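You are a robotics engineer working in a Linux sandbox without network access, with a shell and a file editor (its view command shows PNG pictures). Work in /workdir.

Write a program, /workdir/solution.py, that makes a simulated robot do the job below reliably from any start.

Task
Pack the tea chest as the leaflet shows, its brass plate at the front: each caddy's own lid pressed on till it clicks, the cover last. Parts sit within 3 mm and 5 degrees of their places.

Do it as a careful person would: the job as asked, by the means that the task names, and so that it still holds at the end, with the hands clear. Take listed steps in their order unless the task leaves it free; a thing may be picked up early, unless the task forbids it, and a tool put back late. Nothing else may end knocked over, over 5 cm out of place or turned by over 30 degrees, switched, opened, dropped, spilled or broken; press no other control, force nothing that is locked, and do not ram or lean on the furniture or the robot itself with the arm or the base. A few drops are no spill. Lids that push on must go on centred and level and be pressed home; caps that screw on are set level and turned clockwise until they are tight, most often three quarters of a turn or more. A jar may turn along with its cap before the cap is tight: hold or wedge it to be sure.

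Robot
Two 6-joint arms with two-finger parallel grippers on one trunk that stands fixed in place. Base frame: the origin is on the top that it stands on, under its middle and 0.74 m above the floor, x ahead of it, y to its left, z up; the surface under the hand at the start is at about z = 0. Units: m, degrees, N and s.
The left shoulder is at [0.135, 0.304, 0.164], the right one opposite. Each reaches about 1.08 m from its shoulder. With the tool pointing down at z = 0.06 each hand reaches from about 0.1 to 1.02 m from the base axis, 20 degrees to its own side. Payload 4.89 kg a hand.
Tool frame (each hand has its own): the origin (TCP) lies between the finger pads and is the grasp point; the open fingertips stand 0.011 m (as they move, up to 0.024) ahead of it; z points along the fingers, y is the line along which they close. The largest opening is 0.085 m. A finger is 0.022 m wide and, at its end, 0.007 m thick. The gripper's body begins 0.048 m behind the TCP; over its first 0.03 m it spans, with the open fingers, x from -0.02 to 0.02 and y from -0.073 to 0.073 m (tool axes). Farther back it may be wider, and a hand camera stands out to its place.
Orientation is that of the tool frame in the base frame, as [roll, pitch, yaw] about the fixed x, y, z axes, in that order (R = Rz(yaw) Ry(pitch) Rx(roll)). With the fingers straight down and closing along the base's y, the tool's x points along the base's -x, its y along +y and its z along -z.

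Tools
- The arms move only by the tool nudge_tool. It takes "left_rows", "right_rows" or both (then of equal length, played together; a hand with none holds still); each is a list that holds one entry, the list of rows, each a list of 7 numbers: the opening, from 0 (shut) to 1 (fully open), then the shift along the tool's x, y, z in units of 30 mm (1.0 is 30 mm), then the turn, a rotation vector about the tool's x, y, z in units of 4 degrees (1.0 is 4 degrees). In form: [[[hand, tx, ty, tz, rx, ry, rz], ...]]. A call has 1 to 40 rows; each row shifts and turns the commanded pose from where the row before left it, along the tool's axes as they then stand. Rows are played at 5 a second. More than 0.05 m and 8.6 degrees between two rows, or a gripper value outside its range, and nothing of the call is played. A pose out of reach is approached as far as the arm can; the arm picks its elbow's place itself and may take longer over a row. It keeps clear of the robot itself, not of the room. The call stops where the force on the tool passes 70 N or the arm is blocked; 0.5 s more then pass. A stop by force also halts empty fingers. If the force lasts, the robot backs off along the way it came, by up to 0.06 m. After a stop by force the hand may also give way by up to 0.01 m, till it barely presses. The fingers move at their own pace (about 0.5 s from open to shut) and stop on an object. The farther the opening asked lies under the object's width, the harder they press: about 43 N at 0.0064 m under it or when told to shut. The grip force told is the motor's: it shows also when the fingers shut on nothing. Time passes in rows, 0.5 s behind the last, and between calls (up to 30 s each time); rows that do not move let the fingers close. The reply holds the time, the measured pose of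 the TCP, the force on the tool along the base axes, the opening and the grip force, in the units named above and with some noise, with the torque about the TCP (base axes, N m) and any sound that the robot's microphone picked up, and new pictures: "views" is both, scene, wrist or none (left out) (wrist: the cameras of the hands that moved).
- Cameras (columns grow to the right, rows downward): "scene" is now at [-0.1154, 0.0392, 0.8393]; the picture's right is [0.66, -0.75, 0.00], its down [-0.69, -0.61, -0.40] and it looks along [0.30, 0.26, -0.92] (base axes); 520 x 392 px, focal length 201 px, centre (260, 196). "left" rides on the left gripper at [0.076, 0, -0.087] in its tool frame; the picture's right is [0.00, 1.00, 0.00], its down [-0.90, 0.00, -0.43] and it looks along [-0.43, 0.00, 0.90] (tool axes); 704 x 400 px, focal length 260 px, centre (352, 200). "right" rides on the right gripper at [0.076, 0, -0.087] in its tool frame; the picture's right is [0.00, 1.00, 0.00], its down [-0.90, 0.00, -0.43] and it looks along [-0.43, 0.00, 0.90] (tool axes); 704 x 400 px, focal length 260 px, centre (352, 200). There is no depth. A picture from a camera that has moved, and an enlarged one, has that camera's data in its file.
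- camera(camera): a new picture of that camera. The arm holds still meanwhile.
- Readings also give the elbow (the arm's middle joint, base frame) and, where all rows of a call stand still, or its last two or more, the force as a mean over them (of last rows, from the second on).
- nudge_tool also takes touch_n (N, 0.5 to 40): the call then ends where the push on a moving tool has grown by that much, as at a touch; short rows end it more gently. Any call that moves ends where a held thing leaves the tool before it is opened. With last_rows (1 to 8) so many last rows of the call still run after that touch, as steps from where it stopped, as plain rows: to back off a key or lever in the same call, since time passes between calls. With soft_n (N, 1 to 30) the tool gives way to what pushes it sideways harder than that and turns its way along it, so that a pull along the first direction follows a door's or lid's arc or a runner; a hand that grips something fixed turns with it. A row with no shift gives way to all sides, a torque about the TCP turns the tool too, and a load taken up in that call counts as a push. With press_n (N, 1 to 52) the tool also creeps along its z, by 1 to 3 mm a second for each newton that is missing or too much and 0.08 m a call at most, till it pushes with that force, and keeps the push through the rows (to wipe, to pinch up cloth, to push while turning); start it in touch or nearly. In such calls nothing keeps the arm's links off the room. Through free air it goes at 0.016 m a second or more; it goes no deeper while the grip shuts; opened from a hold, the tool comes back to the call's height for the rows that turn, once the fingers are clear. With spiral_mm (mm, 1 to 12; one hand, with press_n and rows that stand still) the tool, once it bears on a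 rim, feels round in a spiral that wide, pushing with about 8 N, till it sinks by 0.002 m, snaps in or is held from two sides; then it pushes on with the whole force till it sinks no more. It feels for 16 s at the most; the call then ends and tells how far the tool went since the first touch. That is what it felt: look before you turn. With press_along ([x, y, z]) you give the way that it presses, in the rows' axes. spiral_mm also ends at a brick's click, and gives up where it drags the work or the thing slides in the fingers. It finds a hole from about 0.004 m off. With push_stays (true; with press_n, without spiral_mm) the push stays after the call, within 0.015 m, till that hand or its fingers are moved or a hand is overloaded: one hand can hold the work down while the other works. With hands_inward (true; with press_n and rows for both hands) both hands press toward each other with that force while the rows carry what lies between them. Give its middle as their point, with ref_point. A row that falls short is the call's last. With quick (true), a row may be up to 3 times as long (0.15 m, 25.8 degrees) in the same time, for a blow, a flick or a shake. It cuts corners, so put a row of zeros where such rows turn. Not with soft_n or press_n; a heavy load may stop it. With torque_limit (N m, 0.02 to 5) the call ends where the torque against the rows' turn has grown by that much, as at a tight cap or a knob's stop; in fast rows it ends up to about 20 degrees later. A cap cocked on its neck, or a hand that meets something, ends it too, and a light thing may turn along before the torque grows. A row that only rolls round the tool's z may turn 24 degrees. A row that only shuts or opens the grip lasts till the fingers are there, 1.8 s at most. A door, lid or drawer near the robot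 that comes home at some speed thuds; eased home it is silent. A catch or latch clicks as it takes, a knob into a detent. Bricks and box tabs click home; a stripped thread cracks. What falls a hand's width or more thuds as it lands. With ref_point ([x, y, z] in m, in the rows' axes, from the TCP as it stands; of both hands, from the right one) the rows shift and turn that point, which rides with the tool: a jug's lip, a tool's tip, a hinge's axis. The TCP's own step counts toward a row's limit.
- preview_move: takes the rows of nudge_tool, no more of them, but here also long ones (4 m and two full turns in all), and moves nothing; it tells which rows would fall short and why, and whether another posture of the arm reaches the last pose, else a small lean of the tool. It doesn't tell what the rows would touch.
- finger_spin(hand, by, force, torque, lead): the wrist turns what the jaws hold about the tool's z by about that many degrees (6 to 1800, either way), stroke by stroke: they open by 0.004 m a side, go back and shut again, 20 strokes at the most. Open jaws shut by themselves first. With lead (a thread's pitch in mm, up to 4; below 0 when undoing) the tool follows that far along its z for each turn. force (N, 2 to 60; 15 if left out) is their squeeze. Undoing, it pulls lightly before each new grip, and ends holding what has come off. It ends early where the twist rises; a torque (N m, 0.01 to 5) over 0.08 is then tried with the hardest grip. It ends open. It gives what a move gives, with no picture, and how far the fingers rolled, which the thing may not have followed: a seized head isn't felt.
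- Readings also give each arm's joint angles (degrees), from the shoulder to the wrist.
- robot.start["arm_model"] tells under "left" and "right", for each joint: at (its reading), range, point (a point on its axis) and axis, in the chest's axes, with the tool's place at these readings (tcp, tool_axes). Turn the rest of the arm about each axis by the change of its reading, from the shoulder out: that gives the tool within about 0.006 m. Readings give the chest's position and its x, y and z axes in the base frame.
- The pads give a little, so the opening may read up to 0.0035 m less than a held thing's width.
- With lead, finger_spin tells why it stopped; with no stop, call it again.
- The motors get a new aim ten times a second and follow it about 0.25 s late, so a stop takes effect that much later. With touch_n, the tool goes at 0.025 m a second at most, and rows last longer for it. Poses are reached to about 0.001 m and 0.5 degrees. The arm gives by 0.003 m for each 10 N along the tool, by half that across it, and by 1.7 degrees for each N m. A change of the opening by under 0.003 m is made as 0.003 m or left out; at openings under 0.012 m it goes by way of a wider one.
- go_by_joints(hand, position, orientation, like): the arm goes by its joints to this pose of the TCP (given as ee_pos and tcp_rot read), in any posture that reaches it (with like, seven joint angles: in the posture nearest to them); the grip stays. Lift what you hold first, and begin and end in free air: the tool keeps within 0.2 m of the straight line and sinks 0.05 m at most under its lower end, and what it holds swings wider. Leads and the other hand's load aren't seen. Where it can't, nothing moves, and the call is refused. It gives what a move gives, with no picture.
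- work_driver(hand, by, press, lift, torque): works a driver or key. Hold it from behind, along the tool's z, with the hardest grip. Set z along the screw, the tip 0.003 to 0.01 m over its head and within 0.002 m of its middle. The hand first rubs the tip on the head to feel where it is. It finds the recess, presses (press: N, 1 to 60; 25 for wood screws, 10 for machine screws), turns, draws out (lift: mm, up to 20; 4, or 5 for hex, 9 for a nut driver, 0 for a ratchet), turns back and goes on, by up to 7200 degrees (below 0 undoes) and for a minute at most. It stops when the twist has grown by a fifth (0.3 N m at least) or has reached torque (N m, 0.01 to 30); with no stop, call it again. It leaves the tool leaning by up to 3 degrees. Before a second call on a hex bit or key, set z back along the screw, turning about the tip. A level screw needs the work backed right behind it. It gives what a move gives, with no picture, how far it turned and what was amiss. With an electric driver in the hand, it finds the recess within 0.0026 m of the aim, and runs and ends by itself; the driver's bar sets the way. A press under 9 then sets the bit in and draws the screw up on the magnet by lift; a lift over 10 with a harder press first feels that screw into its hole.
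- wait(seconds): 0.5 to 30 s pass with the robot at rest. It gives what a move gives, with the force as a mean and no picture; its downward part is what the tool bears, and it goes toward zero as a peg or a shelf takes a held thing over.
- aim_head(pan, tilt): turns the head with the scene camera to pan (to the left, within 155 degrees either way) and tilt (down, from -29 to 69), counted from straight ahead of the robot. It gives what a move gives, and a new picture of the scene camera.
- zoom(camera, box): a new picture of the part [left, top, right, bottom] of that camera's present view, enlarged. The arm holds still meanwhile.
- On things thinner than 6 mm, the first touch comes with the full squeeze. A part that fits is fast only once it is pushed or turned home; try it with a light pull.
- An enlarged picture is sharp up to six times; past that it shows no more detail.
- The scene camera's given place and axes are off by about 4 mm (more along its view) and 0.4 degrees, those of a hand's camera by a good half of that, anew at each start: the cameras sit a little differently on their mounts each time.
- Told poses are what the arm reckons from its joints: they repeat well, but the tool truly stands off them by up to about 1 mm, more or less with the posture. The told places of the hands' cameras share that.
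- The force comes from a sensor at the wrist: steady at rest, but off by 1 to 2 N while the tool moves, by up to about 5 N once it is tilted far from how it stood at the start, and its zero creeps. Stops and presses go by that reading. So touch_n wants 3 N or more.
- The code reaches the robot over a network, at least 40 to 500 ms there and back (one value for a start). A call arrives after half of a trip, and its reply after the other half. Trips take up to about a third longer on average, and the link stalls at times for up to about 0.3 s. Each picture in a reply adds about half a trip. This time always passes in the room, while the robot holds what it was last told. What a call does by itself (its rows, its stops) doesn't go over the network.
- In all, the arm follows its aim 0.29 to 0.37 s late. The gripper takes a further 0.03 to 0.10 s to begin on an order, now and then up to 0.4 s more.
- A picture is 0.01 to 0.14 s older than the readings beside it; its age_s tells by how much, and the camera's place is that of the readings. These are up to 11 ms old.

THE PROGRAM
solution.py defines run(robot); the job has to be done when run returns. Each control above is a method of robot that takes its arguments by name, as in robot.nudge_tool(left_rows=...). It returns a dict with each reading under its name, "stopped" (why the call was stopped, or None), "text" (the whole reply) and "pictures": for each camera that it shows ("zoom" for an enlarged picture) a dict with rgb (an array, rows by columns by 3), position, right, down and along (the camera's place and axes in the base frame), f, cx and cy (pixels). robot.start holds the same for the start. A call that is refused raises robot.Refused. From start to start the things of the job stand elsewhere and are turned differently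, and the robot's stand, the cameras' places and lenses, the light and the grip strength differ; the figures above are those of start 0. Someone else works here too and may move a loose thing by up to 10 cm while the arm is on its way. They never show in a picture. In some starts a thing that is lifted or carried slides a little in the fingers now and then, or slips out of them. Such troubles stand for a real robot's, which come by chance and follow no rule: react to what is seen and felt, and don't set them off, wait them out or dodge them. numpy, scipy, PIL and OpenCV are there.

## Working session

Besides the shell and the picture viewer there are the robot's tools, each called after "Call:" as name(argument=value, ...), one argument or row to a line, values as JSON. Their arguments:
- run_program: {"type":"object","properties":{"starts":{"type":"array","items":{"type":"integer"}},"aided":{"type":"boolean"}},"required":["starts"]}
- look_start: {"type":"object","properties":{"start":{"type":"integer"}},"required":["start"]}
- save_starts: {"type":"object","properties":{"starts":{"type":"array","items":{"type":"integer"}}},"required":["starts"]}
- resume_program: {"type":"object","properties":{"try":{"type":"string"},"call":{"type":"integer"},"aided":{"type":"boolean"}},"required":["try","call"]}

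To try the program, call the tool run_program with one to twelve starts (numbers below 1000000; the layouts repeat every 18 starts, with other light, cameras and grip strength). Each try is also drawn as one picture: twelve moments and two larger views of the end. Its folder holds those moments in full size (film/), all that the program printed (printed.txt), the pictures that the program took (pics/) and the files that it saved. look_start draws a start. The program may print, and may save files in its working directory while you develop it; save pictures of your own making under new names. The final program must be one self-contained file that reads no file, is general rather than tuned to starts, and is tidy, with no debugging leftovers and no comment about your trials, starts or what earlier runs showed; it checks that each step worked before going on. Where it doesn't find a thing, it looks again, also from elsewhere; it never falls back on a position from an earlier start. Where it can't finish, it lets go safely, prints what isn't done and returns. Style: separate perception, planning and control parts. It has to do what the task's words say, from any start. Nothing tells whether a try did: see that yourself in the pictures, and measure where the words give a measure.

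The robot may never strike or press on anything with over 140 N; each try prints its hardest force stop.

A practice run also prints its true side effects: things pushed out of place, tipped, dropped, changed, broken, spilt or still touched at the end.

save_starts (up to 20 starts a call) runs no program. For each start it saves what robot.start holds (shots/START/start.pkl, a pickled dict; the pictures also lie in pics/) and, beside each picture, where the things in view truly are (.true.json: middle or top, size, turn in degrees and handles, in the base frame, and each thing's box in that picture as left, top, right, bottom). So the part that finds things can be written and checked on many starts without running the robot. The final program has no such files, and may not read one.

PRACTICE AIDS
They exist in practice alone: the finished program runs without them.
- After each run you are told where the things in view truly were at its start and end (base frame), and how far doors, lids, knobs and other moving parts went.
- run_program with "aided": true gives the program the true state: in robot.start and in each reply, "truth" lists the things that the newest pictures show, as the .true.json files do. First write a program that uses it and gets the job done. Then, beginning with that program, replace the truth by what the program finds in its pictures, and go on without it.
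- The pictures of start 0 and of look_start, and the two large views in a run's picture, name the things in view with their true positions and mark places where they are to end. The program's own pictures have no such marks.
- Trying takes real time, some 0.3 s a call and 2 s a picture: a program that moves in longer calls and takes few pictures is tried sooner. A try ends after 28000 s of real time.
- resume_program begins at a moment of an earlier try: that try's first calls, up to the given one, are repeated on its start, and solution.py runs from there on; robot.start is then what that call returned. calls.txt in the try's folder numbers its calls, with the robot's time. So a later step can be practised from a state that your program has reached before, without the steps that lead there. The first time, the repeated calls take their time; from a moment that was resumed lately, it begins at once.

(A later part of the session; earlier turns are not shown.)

```bash
cd /workdir; tail -32 runs/020_start7/log.txt | cut -c1-175; echo; awk '/examine green caddy/,/examine red caddy/' runs/020_start4/log.txt | cut -c1-175;  awk '/examine green lid/,/examine red lid/' runs/020_start4/log.txt | cut -c1-175; awk '/examine cover/,/END/' runs/020_start4/log.txt | cut -c1-175
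```

```text
[70 93s]   fit#15 refit long divider 0.79 (286.1,435.4,8.1 y-0.1 t0.0) moved[-0.4 -0.7 -0.1] err[-0.9  0.4  0.1] dyaw -0.1 tilt 0 long
[70 93s] examine first short divider
[73 95s]  picture#16 left (228.7,669.9,162.3 y-0.1 t0.1) f620
[73 95s]   fit#16 refit short divider 0.75 (246.4,670.6,4.0 y-0.2 t0.0) moved[0.  0.2 0. ] err[-0.6  0.6  0. ] dyaw -0.2 tilt 0 short
[73 95s] plan first short divider 
[74 95s]   -> left pick (246.5,704.6,44.9 y89.8 t0.0) drop (319.9,464.6,48.6 y-0.2 t0.0) w 0.004
[74 95s] pick left first short divider 
[76 99s]  picture#17 left (246.7,704.4,106.6 y89.6 t0.2) f455
[76 99s]   fit#17 refit short divider 0.90 (246.3,671.7,10.5 y0.0 t0.0) moved[-0.1  1.1  6.5] err[-0.7  1.7  6.5] dyaw 0.0 tilt 0 short
[78 103s]       at (246.2,705.6,45.9 y90.1 t0.2) aim [246.3 705.7  44.9] F [ 0.2 -0.1  0.3] M [1. 2. 1.] 6
[80 106s]   gap 0.004
[83 109s]  picture#18 left (355.0,464.5,142.4 y-0.5 t0.2) f288
[83 109s]   fit#18 fit_held short divider 0.88 (320.9,465.4,103.6 y-90.5 t3.2) moved[-1.2  0.7 -3.5] err[0.7 0.4 2.5] dyaw 0.5 tilt 0 short
[83 109s]   fit#18 refit chest 0.86 (286.1,436.0,-0.1 y-0.2 t0.0) moved[0.3 0.3 0.2] 
[85 112s]       at (322.3,464.1,95.1 y-0.0 t3.2) aim [322.5 464.2  93.7] F [ 0.3  0.  -0.1] M [3. 0. 2.]
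[86 113s]       at (322.4,464.2,88.8 y-0.0 t3.2) aim [322.5 464.2  87.4] F [ 0.2  0.  -0.1] M [0. 0. 0.]
[87 114s]       at (322.2,464.2,86.6 y-0.0 t3.2) aim [322.5 464.2  85.7] F [ 0.1 -0.3  0. ] M [ 6. -2.  0.]
[88 116s]       at (322.4,464.3,78.5 y-0.0 t3.2) aim [322.5 464.2  77.4] F [ 0.1 -0.3  0.2] M [ 5. -7. -1.]
[89 117s]       at (322.9,464.5,77.5 y-0.0 t3.6) aim [322.5 464.2  75.7] F [ 1.8 -0.6  3.6] M [ 3. 17.  2.]
[90 118s]       at (322.9,464.6,77.4 y-0.0 t3.6) aim [323.6 464.2  75.7] F [ 0.4 -0.9  3.8] M [ 3. 21.  2.]
[91 119s]       at (322.9,464.3,77.5 y-0.0 t3.5) aim [322.5 463.1  75.7] F [2.4 0.3 3.5] M [ 6. 19.  0.]
[92 121s]       at (323.6,463.8,76.7 y-0.0 t3.3) aim [323.6 463.1  75.7] F [ 0.4 -0.1  1.4] M [ 3.  5. -2.]
[93 122s]       at (324.2,463.9,74.3 y-0.0 t3.8) aim [323.6 463.1  71.9] F [ 2.6 -0.8  4.7] M [ 4. 26.  3.]
[94 123s]       at (324.9,463.5,72.5 y-0.0 t3.2) aim [324.7 463.1  71.9] F [-0.2  0.   0.3] M [ 2. -1.  1.]
[95 124s]       at (324.6,463.4,71.5 y-0.0 t3.2) aim [324.7 463.1  70.2] F [ 0.1 -0.  -0.1] M [-1.  1.  2.]
[96 126s]       at (324.7,463.6,66.3 y-0.0 t3.2) aim [324.7 463.1  65.4] F [ 0.   0.2 -0.1] M [ 0. -6.  0.]
[97 127s]       at (324.6,463.3,65.1 y-0.0 t3.2) aim [324.7 463.1  63.7] F [-0.7  0.   0.5] M [-2. -7.  1.]
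[98 128s]    stopped stopped in row 1 (left hand): the force on the tool changed by as much as was asked; the commanded pose now lies on the row's line, as far along as the to
[98 128s]       at (324.5,463.3,63.4 y-0.0 t3.2) aim [324.7 463.1  46.7] F [ 0.  -0.1  0.9] M [ 3. -3. -1.] 7
[99 129s]       at (324.6,463.5,63.2 y-0.3 t3.2) aim [324.7 463.1  60.4] F [-3.1 -1.3  9.4] M [  4. -16.  14.]
[99 129s] {'nudge_tool': [22, 54, 79], 'preview_move': [19, 6, 0], 'zoom': [19, 10, 0], 'nudge_tool/short': [39, 71, 50]}
[99 129s] END ['long divider'] real 151 cpu 10

[137 221s] examine green caddy
[141 231s]  picture#24 right (271.5,-242.3,164.3 y-0.2 t0.2) f620
[141 231s]   fit#24 refit caddy 0.94 (287.0,-241.3,0.0 y-0.0 t0.0) moved[-1.4  1.4  0. ] err[ 2.  -1.3  0.3] dyaw -4.0 tilt 0 green
[141 231s] read_label  green caddy
[141 231s]   label True err[ 2.  -1.3  0.3] dyaw 0.7 tilt 0 green
[141 231s] plan green caddy 
[142 231s]   -> right pick (287.0,-241.3,73.8 y-25.3 t0.0) drop (317.7,42.2,81.7 y-30.0 t0.0) w 0.043
[142 231s] pick right green caddy 
[144 235s]  picture#25 right (287.2,-242.0,105.2 y-25.1 t0.1) f620
[144 235s]   fit#25 refit caddy 0.94 (287.2,-241.4,-0.2 y4.7 t0.0) moved[ 0.1 -0.1 -0.2] err[ 2.2 -1.4  0.1] dyaw 0.7 tilt 0 green
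[146 239s]       at (287.3,-241.9,74.1 y-25.1 t0.1) aim [ 287.2 -241.4   73.8] F [ 0.2 -0.4  0.9] M [ 6.  3. -4.] 6
[148 243s]   gap 0.0425
[151 247s]  picture#26 right (347.8,24.6,172.7 y-29.9 t0.1) f323
[151 247s]   fit#26 fit_held caddy 0.88 (347.8,24.4,97.9 y0.1 t0.1) moved[ 0.3 -0.3 -0.4] err[ 1.8 -0.6  0.2] dyaw 0.1 tilt 0 green
[151 247s]   fit#26 refit chest 0.73 (289.0,-15.2,-0.0 y-0.2 t0.0) moved[0.3 0.6 0. ] 
[153 251s]       at (318.5,42.3,131.5 y-30.4 t0.1) aim [318.1  43.  131.8] F [ 0.2  0.3 -0.3] M [ 2.  0. -2.]
[154 252s]       at (318.7,42.6,125.3 y-30.4 t0.1) aim [318.1  43.  125.5] F [ 0.1 -0.1 -0.1] M [ 5. -1. -1.]
[155 254s]       at (318.6,42.5,123.2 y-30.4 t0.1) aim [318.1  43.  123.8] F [-0.1 -0.1 -0.2] M [-1.  0. -2.]
[156 257s]       at (318.5,42.4,84.6 y-30.4 t0.1) aim [318.1  43.   84.8] F [ 0.2  0.  -0.1] M [-4.  7. -2.] 7
[157 258s]       at (318.5,42.5,82.5 y-30.4 t0.1) aim [318.1  43.   82.8] F [ 0.  -0.  -0.2] M [ 4.  2. -2.]
[158 260s]       at (318.5,42.5,82.2 y-30.4 t0.1) aim [318.1  43.   81.3] F [-0.3 -0.4  2.4] M [ 4.  1. -3.]
[159 262s]       at (318.5,42.5,82.2 y-30.4 t0.1) aim [318.1  43.   79.8] F [-0.6 -0.9  5.9] M [ 1.  3. -3.]
[160 263s] release right green caddy 
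[162 266s] check_seated green caddy
[165 270s]  picture#27 right (273.6,-24.1,155.1 y30.0 t0.2) f396
[165 270s]   fit#27 refit chest 0.78 (289.2,-15.5,-0.1 y-0.2 t0.0) moved[ 0.2 -0.3 -0.1] 
[165 270s]   fit#27 refit caddy 0.84 (318.6,43.0,8.0 y-0.2 t0.0) moved[ 0.4  0.3 -0. ] err[2.6 0.  0.2] dyaw 0.8 tilt 0 green
[165 270s] examine red caddy
[299 476s] examine green lid
[302 480s]  picture#48 left (441.3,-310.1,142.5 y0.1 t0.0) f620
[302 480s]   fit#48 refit lid 0.95 (458.4,-308.4,0.0 y-0.0 t0.0) moved[-0.5  1.6  0. ] err[ 2.4 -0.4 -0.7] dyaw -1.0 tilt 0 green
[302 480s] plan green lid 
[303 480s]   -> left pick (458.4,-308.4,23.7 y-0.0 t0.0) drop (318.0,43.0,81.6 y45.0 t0.0) w 0.048
[303 480s] pick left green lid 
[305 484s]  picture#49 left (458.7,-308.7,105.6 y0.1 t0.0) f620
[305 484s]   fit#49 refit lid 0.96 (458.7,-308.4,-1.7 y-0.0 t0.0) moved[ 0.3  0.  -1.7] err[ 2.7 -0.4 -2.5] dyaw -1.0 tilt 0 green
[307 490s]       at (458.7,-308.8,24.1 y0.1 t0.0) aim [ 458.7 -308.4   23.7] F [-0.7  0.4 -0.4] M [ -4. -10.  -3.] 6
[309 494s]   gap 0.048
[312 497s]  picture#50 left (342.5,67.3,123.6 y45.1 t0.4) f459
[312 497s]   fit#50 fit_held lid 0.89 (342.7,65.9,98.2 y45.1 t0.9) moved[ 0.1 -1.3  0.8] err[ 1.8 -0.  -0.6] dyaw -0.9 tilt 0 green
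[312 497s]   fit#50 refit caddy 0.91 (317.8,42.6,8.4 y-0.0 t0.0) moved[-0.3 -0.3  0.5] err[ 1.8 -0.4  0.6] dyaw 1.0 tilt 0 green
[314 501s]       at (317.4,43.8,98.8 y45.0 t0.9) aim [317.4  43.7  98.8] F [-0.1 -0.2 -0.8] M [ 5. -8. -1.]
[315 503s]       at (317.6,43.7,92.3 y45.0 t0.9) aim [317.4  43.7  92.5] F [-0.3  0.  -0.5] M [-4. -6. -2.]
[316 504s]       at (317.5,43.9,90.4 y45.0 t0.9) aim [317.4  43.7  90.8] F [-0.2 -0.1 -0.5] M [ 5. -5.  0.]
[317 506s]       at (317.6,43.9,85.3 y45.0 t0.9) aim [317.4  43.7  85.8] F [ 0.2 -0.6  0. ] M [15.  0.  1.] 7
[318 508s]       at (317.6,43.8,83.9 y45.0 t0.8) aim [317.4  43.7  83.8] F [ 0.1 -0.4  1.8] M [5. 5. 0.]
[319 509s]       at (317.7,43.7,83.7 y45.0 t0.8) aim [317.4  43.7  82.3] F [-0.2 -0.   5.4] M [ 4. 10.  0.]
[320 510s] release left green lid 
[325 518s]    stopped stopped in row 1 (left hand): the force on the tool changed by as much as was asked; the commanded pose now lies on the row's line, as far along as the t
[325 518s]       at (317.9,42.5,98.6 y45.0 t0.8) aim [317.5  42.3  95.2] F [-0.4  0.4  1.3] M [-2. -5. -2.] 4
[326 520s]       at (318.3,42.0,97.9 y45.0 t0.7) aim [317.9  42.5  98.6] F [-1.6  1.8 13.3] M [-2.  3. -1.] 15 [0.01396218033914527, -1.222980050563649e-16, 0.9999025240093039
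[327 522s]    stopped None heard snap
[327 522s]       at (318.6,42.1,96.8 y45.0 t0.7) aim [318.3  42.   97.9] F [-2.5  1.7 22. ] M [10.  9.  0.] 25 [0.01396218033914527, -1.222980050563649e-16, 0.9999025240093039
[329 525s] check_seated green lid
[332 527s]  picture#51 left (272.2,-24.2,145.3 y29.9 t0.1) f387
[332 527s]   fit#51 refit chest 0.85 (288.8,-16.1,-0.2 y-0.0 t0.0) moved[ 0.  -0.5 -0. ] 
[332 527s]   fit#51 refit lid 0.90 (319.9,42.5,56.0 y45.0 t0.0) moved[ 2.1 -0.1 -2.4] err[ 2.9  0.5 -2.7] dyaw -1.0 tilt 0 green
[332 527s] examine red lid
[492 766s] examine cover
[495 770s]  picture#72 left (384.2,224.9,164.6 y0.1 t0.2) f534
[495 770s]   fit#72 refit cover 0.22 (406.8,223.8,0.0 y-1.8 t0.0) moved[ 4.2 -0.4  0. ] err[-18.2 -89.2  -0.8] dyaw 0.2 tilt 0 chest
[498 774s]  picture#73 left (394.0,239.6,166.5 y-60.2 t0.2) f355
[498 774s]   fit#73 refit cover 0.26 (408.6,223.9,0.0 y-0.5 t0.0) moved[ 6.  -0.3  0. ] err[-16.4 -89.1  -0.8] dyaw 1.5 tilt 0 chest
[498 774s] search  
[501 777s]  picture#74 left (401.4,223.4,356.7 y0.0 t0.4) f428
[501 777s] SETBACK examine the cover was not where it had been
[501 777s] examine cover
[504 781s]  picture#75 left (407.5,313.2,169.0 y-0.1 t0.2) f551
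[504 781s]   fit#75 refit cover 0.91 (425.3,313.5,0.0 y-1.6 t0.0) moved[-0.   0.1  0. ] err[ 0.3  0.5 -0.8] dyaw 0.4 tilt 0 chest
[504 781s] plan cover 
[505 781s]   -> left pick (425.3,313.5,80.7 y-1.6 t0.0) drop (288.9,-16.0,114.6 y-0.0 t0.0) w 0.022
[505 781s] pick left cover 
[507 784s]  picture#76 left (424.8,313.5,109.5 y-1.4 t0.1) f447
[507 784s]   fit#76 refit cover 0.91 (425.3,313.4,-0.1 y-1.5 t0.0) moved[-0.  -0.1 -0.1] err[ 0.3  0.4 -0.8] dyaw 0.5 tilt 0 chest
[509 788s]       at (425.4,313.7,79.6 y-1.4 t0.1) aim [425.3 313.4  80.7] F [-0.5  0.6  0.6] M [-5. -8.  0.] 6
[511 791s]   gap 0.022
[514 794s]  picture#77 left (324.4,-16.0,179.9 y-0.3 t0.2) f324
[514 794s]   fit#77 fit_held cover 0.84 (325.1,-17.0,100.1 y-0.4 t0.1) moved[ 0.4 -1.  -0.3] err[ 1.  -1.  -0.7] dyaw -0.4 tilt 0 chest
[514 794s]   fit#77 refit chest 0.86 (288.6,-15.8,-0.1 y0.0 t0.0) moved[-0.3  0.2  0. ] 
[516 798s]       at (288.5,-15.2,125.6 y0.2 t0.1) aim [288.1 -14.8 126.7] F [ 0.1  0.1 -2.1] M [-5. -2.  0.]
[517 800s]       at (288.5,-15.1,119.6 y0.2 t0.1) aim [288.1 -14.8 120.4] F [-0.9  0.5 -1.7] M [ -7. -15.  -1.]
[518 801s]       at (288.5,-15.2,117.7 y0.2 t0.1) aim [288.1 -14.8 118.7] F [-0.3  0.1 -0.8] M [  1. -11.  -2.]
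[519 803s]       at (288.5,-15.0,114.6 y0.2 t0.1) aim [288.1 -14.8 115.7] F [-0.9  0.3 -1.1] M [ -4. -16.  -1.] 7
[520 805s]       at (288.5,-15.0,113.5 y0.2 t0.0) aim [288.1 -14.8 113.7] F [-0.7  0.2  1.2] M [-12. -16.  -3.]
[521 806s] release left cover 
[523 809s] check_seated cover
[526 811s]  picture#78 left (273.7,-24.7,154.0 y30.2 t0.1) f395
[526 811s]   fit#78 refit chest 0.70 (289.0,-16.1,-0.4 y0.0 t0.0) moved[ 0.4 -0.3 -0.3] 
[526 811s]   fit#78 refit cover 0.83 (288.7,-16.2,33.8 y0.0 t0.0) moved[ 0.1 -0.4 -0.1] err[ 1.7 -1.2 -0.9] dyaw 0.0 tilt 0 chest
[526 811s] {'nudge_tool': [84, 217, 322], 'preview_move': [79, 43, 0], 'zoom': [79, 59, 0], 'nudge_tool/short': [284, 587, 489]}
[526 811s] END ['long divider', 'first short divider', 'second short divider', 'green caddy', 'red caddy', 'yellow caddy', 'blue caddy', 'white caddy', 'black caddy', 'green l
```

View /workdir/runs/020_start4/film.png

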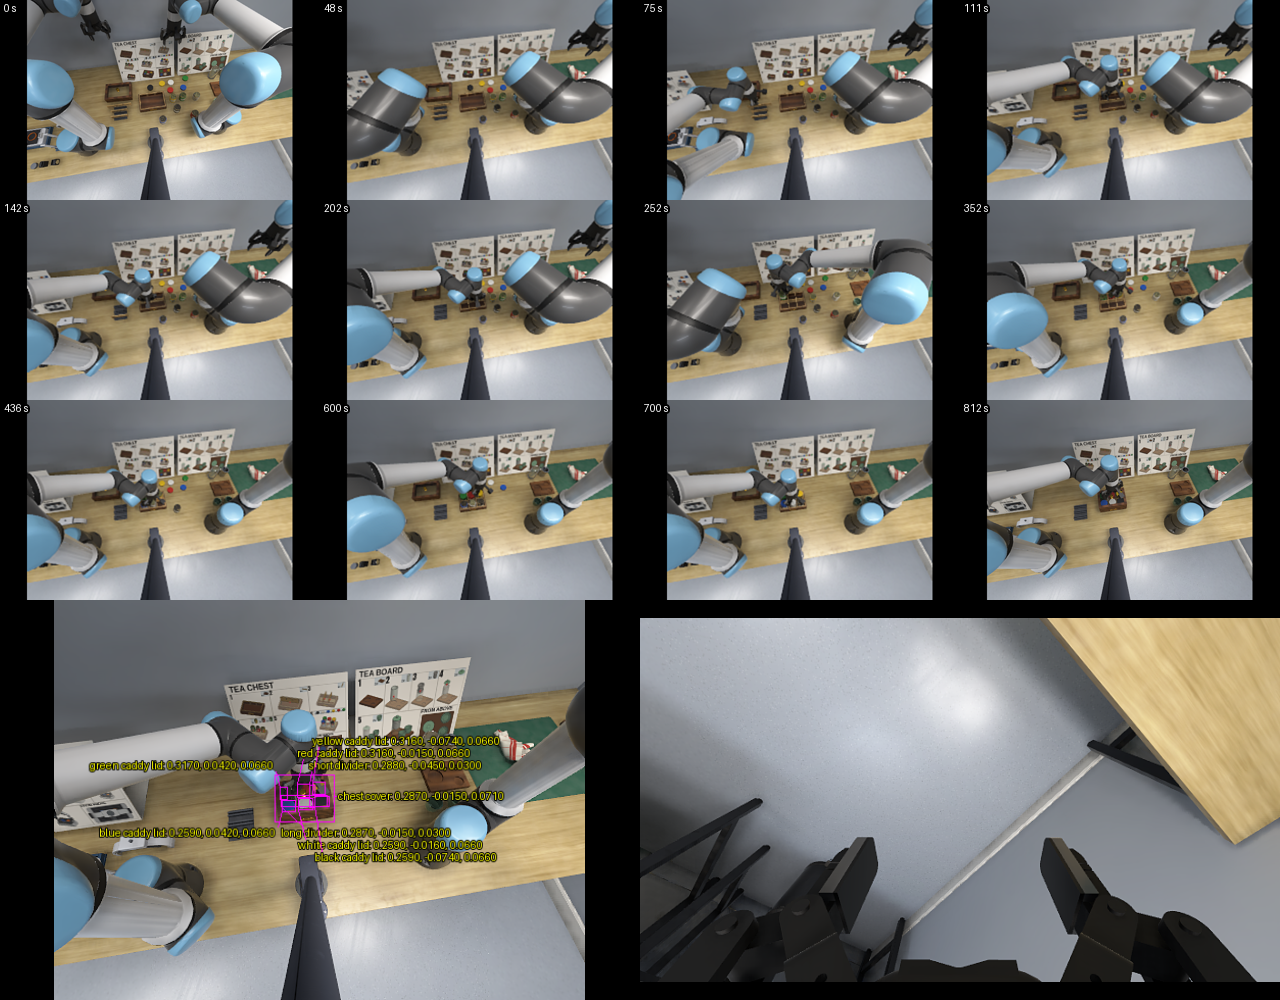

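```bash
cd /workdir; ls; ls src dev runs; cat src/00_header.py src/10_geometry.py src/20_shapes.py src/30_kit.py
```

```text
__pycache__
dev
mos.py
pics
runs
shots
solution.py
src
start0
dev:
base0.py
build.sh
caddies.pkl
cal.pkl
col.pkl
collect.py
core.py
core0.py
data.py
found.pkl
hook.py
meas_chest.py
mk.sh
p5.pkl
run_collect.py
run_lid.py
run_phys.py
show.py
t.py
t_box.py
t_cal.py
t_col.py
t_dims.py
t_feat.py
t_find.py
t_lab0.py

runs:
002_start1
003_start4
004_start4
005_start4
006_start4
007_start4
008_start4
009_start4
010_start4
011_start4
012_start0
012_start4
013_start0
014_start4
015_start4
016_start0
016_start3
017_start0
017_start1
017_start17
017_start9
018_start0
018_start1
018_start10
018_start11
018_start2
018_start5
018_start6
018_start7
018_start8
018_start9
019_start4
020_start4
020_start7

src:
00_header.py
10_geometry.py
20_shapes.py
30_kit.py
40_perception.py
45_finding.py
50_planning.py
60_control.py
70_job.py
"""Pack the tea chest as its leaflet shows: dividers, caddies, lids, cover.

The parts of this file: geometry, shapes, the kit, perception, planning, control, the job.
Lengths are in metres, angles in degrees and forces in newtons. A pose is a 4 x 4 matrix in
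the base frame. A thing's own origin is the middle of its foot, and its front faces its own -x.
"""
from dataclasses import dataclass, field, replace
from functools import cached_property, lru_cache
from itertools import combinations, islice, product

import cv2
import numpy as np
from numpy.linalg import inv, norm
from scipy.fft import fft2, ifft2
from scipy.ndimage import maximum_filter, maximum_filter1d, uniform_filter1d
from scipy.optimize import least_squares, linear_sum_assignment
from scipy.spatial.transform import Rotation

MM = 0.001
FINGERS_DOWN = np.diag([-1.0, 1.0, -1.0])


# ---------------------------------------------------------------- geometry

def turn(axis, degrees):
    """Rotation matrix about 'x', 'y' or 'z'."""
    return Rotation.from_euler(axis, degrees, degrees=True).as_matrix()


def pose(position=(0, 0, 0), axes=None):
    """A 4 x 4 pose from a position and a rotation matrix."""
    T = np.eye(4)
    T[:3, 3] = position
    if axes is not None:
        T[:3, :3] = axes
    return T


def upright(x, y, z=0.0, yaw=0.0):
    """The pose of a thing that stands level."""
    return pose((x, y, z), turn("z", yaw))


def hand_pose(position, yaw, pitch=0.0):
    """Fingers down, turned by yaw (0: camera toward the robot), leaning about the closing line."""
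    return pose(position, turn("z", yaw) @ FINGERS_DOWN @ turn("y", pitch))


def shifted(T, dx=0.0, dy=0.0, dz=0.0):
    """The pose moved along the base axes."""
    return pose(T[:3, 3] + (dx, dy, dz), T[:3, :3])


def at_height(T, z):
    return shifted(T, dz=z - T[2, 3])


def apply(T, points):
    return np.asarray(points, float) @ T[:3, :3].T + T[:3, 3]


def twist(v):
    """The pose for a shift (m) and a rotation vector (rad), given as six numbers."""
    return pose(v[:3], Rotation.from_rotvec(v[3:]).as_matrix())


def rotation_vector(axes):
    return Rotation.from_matrix(axes).as_rotvec()


def wrap(degrees, period=360.0):
    return (degrees + period / 2) % period - period / 2


def yaw_of(T):
    """The turn of a thing or a hand about the vertical, read off its y axis."""
    return float(np.degrees(np.arctan2(-T[0, 1], T[1, 1])))


def tilt_of(T):
    """The angle between a thing's z axis and the vertical."""
    return float(np.degrees(np.arccos(np.clip(T[2, 2], -1, 1))))


def apart(A, B):
    """Level distance between two poses."""
    return float(np.linalg.norm(A[:2, 3] - B[:2, 3]))


def unit(v):
    v = np.asarray(v, float)
    return v / np.maximum(np.linalg.norm(v, axis=-1, keepdims=True), 1e-12)


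# ---------------------------------------------------------------- shapes

class Block:
    """A box in a thing's own axes, given in mm.

    shade tells whether it looks lighter (1) or darker (-1) than what lies behind it, 0 if that
    varies, and None if its outline is not to be looked for.
    """

    def __init__(self, x, y, z, shade=None):
        self.low, self.high = np.sort(np.array([x, y, z], float), axis=1).T * MM
        self.shade = shade

    def corners(self):
        return np.array(list(product(*zip(self.low, self.high))))

    def wireframe(self):
        """Points along the edges."""
        return np.vstack([np.linspace(a, b, 2 + int(norm(a - b) / (6 * MM)))
                          for a, b in combinations(self.corners(), 2) if np.count_nonzero(a - b) == 1])

    def distance(self, points):
        beyond = np.maximum(self.low - points, points - self.high)
        return norm(np.maximum(beyond, 0), axis=-1) + np.minimum(beyond.max(axis=-1), 0)

    def hides(self, eye, points):
        rays = points - eye + 1e-12
        a, b = (self.low + SKIN - eye) / rays, (self.high - SKIN - eye) / rays
        enter, leave = np.minimum(a, b).max(axis=1), np.maximum(a, b).min(axis=1)
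        return (enter < leave) & (enter < 1) & (leave > 0)

    def outline(self, eye):
        """Points on the silhouette, its direction there, and the direction toward the inside."""
        ends, faces = (self.low, self.high), (eye < self.low, eye > self.high)
        for along, i, j in product(range(3), (0, 1), (0, 1)):
            a, b = (along + 1) % 3, (along + 2) % 3
            if faces[i][a] == faces[j][b]:
                continue
            length = self.high[along] - self.low[along]
            count = max(2, round(length / EDGE_STEP))
            points, direction, inward = np.zeros((3, count, 3))
            points[:, along] = self.low[along] + length * (np.arange(count) + 0.5) / count
            points[:, a], points[:, b] = ends[i][a], ends[j][b]
            direction[:, along] = 1
            inward[:, a], inward[:, b] = 1 - 2 * i, 1 - 2 * j
            yield points, direction, inward


class Drum:
    """A cylinder round a thing's own z axis, given in mm."""

    def __init__(self, radius, z, shade=None):
        self.radius, self.bottom, self.top = radius * MM, z[0] * MM, z[1] * MM
        self.shade = shade

    def corners(self):
        return np.vstack([ring(self.radius, z, 12) for z in (self.bottom, self.top)])

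    def wireframe(self):
        return self.corners()

    def distance(self, points):
        beyond = np.stack([norm(points[..., :2], axis=-1) - self.radius,
                           np.maximum(self.bottom - points[..., 2], points[..., 2] - self.top)], -1)
        return norm(np.maximum(beyond, 0), axis=-1) + np.minimum(beyond.max(axis=-1), 0)

    def hides(self, eye, points):
        rays = points - eye + 1e-12
        a, b = [(z - eye[2]) / rays[:, 2] for z in (self.bottom + SKIN, self.top - SKIN)]
        enter, leave = np.maximum(np.minimum(a, b), 0), np.minimum(np.maximum(a, b), 1)
        nearest = np.clip(-(rays[:, :2] @ eye[:2]) / (rays[:, :2] ** 2).sum(axis=1), enter, leave)
        passing = norm(eye[:2] + nearest[:, None] * rays[:, :2], axis=1)
        return (enter < leave) & (passing < self.radius - SKIN)

    def outline(self, eye):
        """Points on the rims and flanks in sight, their direction, and the way toward the inside."""
        outward = ring(1.0, 0.0, 2 * round(np.pi * self.radius / EDGE_STEP))
        near_side = outward @ eye > self.radius
        for z, open_to_eye in ((self.top, eye[2] > self.top), (self.bottom, eye[2] < self.bottom)):
            shown = outward[near_side | open_to_eye]
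            yield shown * self.radius + (0, 0, z), np.cross((0, 0, 1), shown), -shown
        if norm(eye[:2]) > self.radius:
            heights = np.arange(self.bottom + EDGE_STEP / 2, self.top, EDGE_STEP)
            for side in (-1, 1):
                angle = np.arctan2(eye[1], eye[0]) + side * np.arccos(self.radius / norm(eye[:2]))
                flank = np.tile((np.cos(angle), np.sin(angle), 0), (len(heights), 1))
                up = np.tile((0.0, 0.0, 1.0), (len(heights), 1))
                yield flank * self.radius + up * heights[:, None], up, -flank


SKIN = 0.3 * MM         # a solid does not hide what lies this near its surface
EDGE_STEP = 2.5 * MM    # between the points of an outline


def ring(radius, z, count):
    angles = np.arange(count) * 2 * np.pi / count
    return np.column_stack([radius * np.cos(angles), radius * np.sin(angles), np.full(count, z)])


def frame(inner, outer, z, shade=None):
    """The four bars of a rectangular frame, from its half sizes."""
    return ([Block((s * inner[0], s * outer[0]), (-outer[1], outer[1]), z, shade) for s in (-1, 1)]
            + [Block((-outer[0], outer[0]), (s * inner[1], s * outer[1]), z, shade) for s in (-1, 1)])


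# ---------------------------------------------------------------- the kit and the hand

@dataclass(frozen=True, eq=False)
class Kind:
    """A sort of thing: the solids it is made of, and further shapes that only give outlines."""
    name: str
    solids: list
    marks: list = field(default_factory=list)

    @cached_property
    def points(self):
        return np.vstack([solid.wireframe() for solid in self.solids])

    @cached_property
    def middle(self):
        return (self.points.min(axis=0) + self.points.max(axis=0)) / 2

    @cached_property
    def radius(self):
        return norm(self.points - self.middle, axis=1).max()


@dataclass(eq=False)
class Thing:
    kind: Kind
    pose: np.ndarray
    support: float = 0.0    # the share of its outline that a picture bore out

    @property
    def place(self):
        return self.pose[:3, 3]

    @property
    def middle(self):
        return apply(self.pose, self.kind.middle)

    @property
    def points(self):
        return apply(self.pose, self.kind.points)

    def at(self, new_pose):
        return replace(self, pose=new_pose)


CHEST = Kind("chest",
             frame((56, 85), (66, 95), (0, 34)) + frame((56.2, 85.2), (59.8, 88.8), (34, 42), 1)
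             + [Block((-66, 66), (-95, 95), (0, 8))],
             [Block((-66, 66), (-95, 95), (0, 34), -1)])
PLATE = Kind("brass plate", [Block((-67, -66), (-24, 24), (10, 24))])       # in the chest's axes
RACK = Kind("rack",
            [Block((-58, 58), (-45, 45), (0, 4), -1)]
            + [Block((x - 3, x + 3), (-45, 45), (4, 18)) for x in (-45.5, -34.5, -5.5, 5.5, 34.5, 45.5)])
LONG = Kind("long divider", [Block((-2, 2), (-84.5, 84.5), (0, 44), 0)],
            [Block((-2, 2), (y - 2.3, y + 2.3), (44, 44), 0) for y in (-29, 29)])
SHORT = Kind("short divider", [Block((-2, 2), (-55.5, 55.5), (0, 44), 0)])
RACK_SLOTS = (-0.04, 0.0, 0.04)
FULL_RACK = Kind("rack with dividers",
                 RACK.solids + [Block((x / MM - 2, x / MM + 2), (-55.5, 55.5), (4, 48), 0) for x in RACK_SLOTS])
CADDY = Kind("caddy", [Drum(24, (0.5, 50), 0), Drum(21.5, (50, 60))],
             [Drum(21.5, (50, 50), 0), Drum(20.8, (60, 60), 0)])
LID = Kind("lid", [Drum(24, (0, 14.5), 0)])
COVER = Kind("cover",
             frame((61, 90), (66, 95), (0, 51)) + frame((50, 79), (66, 95), (47, 51))
             + [Drum(10.6, (60, 72.5), 0)],
             [Block((-66, 66), (-95, 95), (0, 51), -1)] + frame((50, 79), (66, 95), (51, 51), 0))


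def fingertip_reach(gap):
    """How far the fingertips stand ahead of the TCP at an opening."""
    return np.sqrt(0.057 ** 2 - (gap / 2 - 0.005) ** 2) - 0.033


@lru_cache
def hand_kind(gap):
    """The gripper and its camera in the tool's axes, at an opening."""
    inner, tip = gap / 2 / MM, fingertip_reach(gap) / MM
    solids = [Block((-38, 38), (-45, 45), (-150, -60)), Block((-20, 20), (-45, 45), (-78, -48)),
              Block((38, 95), (-25, 25), (-125, -97))]
    for s in (-1, 1):
        solids += [Block((-11, 11), (s * inner, s * (inner + 7.5)), (tip - 38, tip)),
                   Block((-7.5, 7.5), (s * inner, s * (inner + 13.5)), (tip - 38, tip - 4)),
                   Block((-14, 14), (s * inner, s * (inner + 30)), (tip - 58, tip - 38)),
                   Block((-20, 20), (s * min(inner, 20), s * 73), (-78, tip - 58))]
    return Kind("hand", solids)


def hand_at(tool_pose, gap):
    return Thing(hand_kind(round(float(gap), 3)), tool_pose)


# An arm's foot and the shoulder that swings round it, which lies along the own x axis.
SHOULDER = Kind("shoulder", [Drum(76, (0, 232)), Block((0, 205), (-62, 62), (100, 228))])
```

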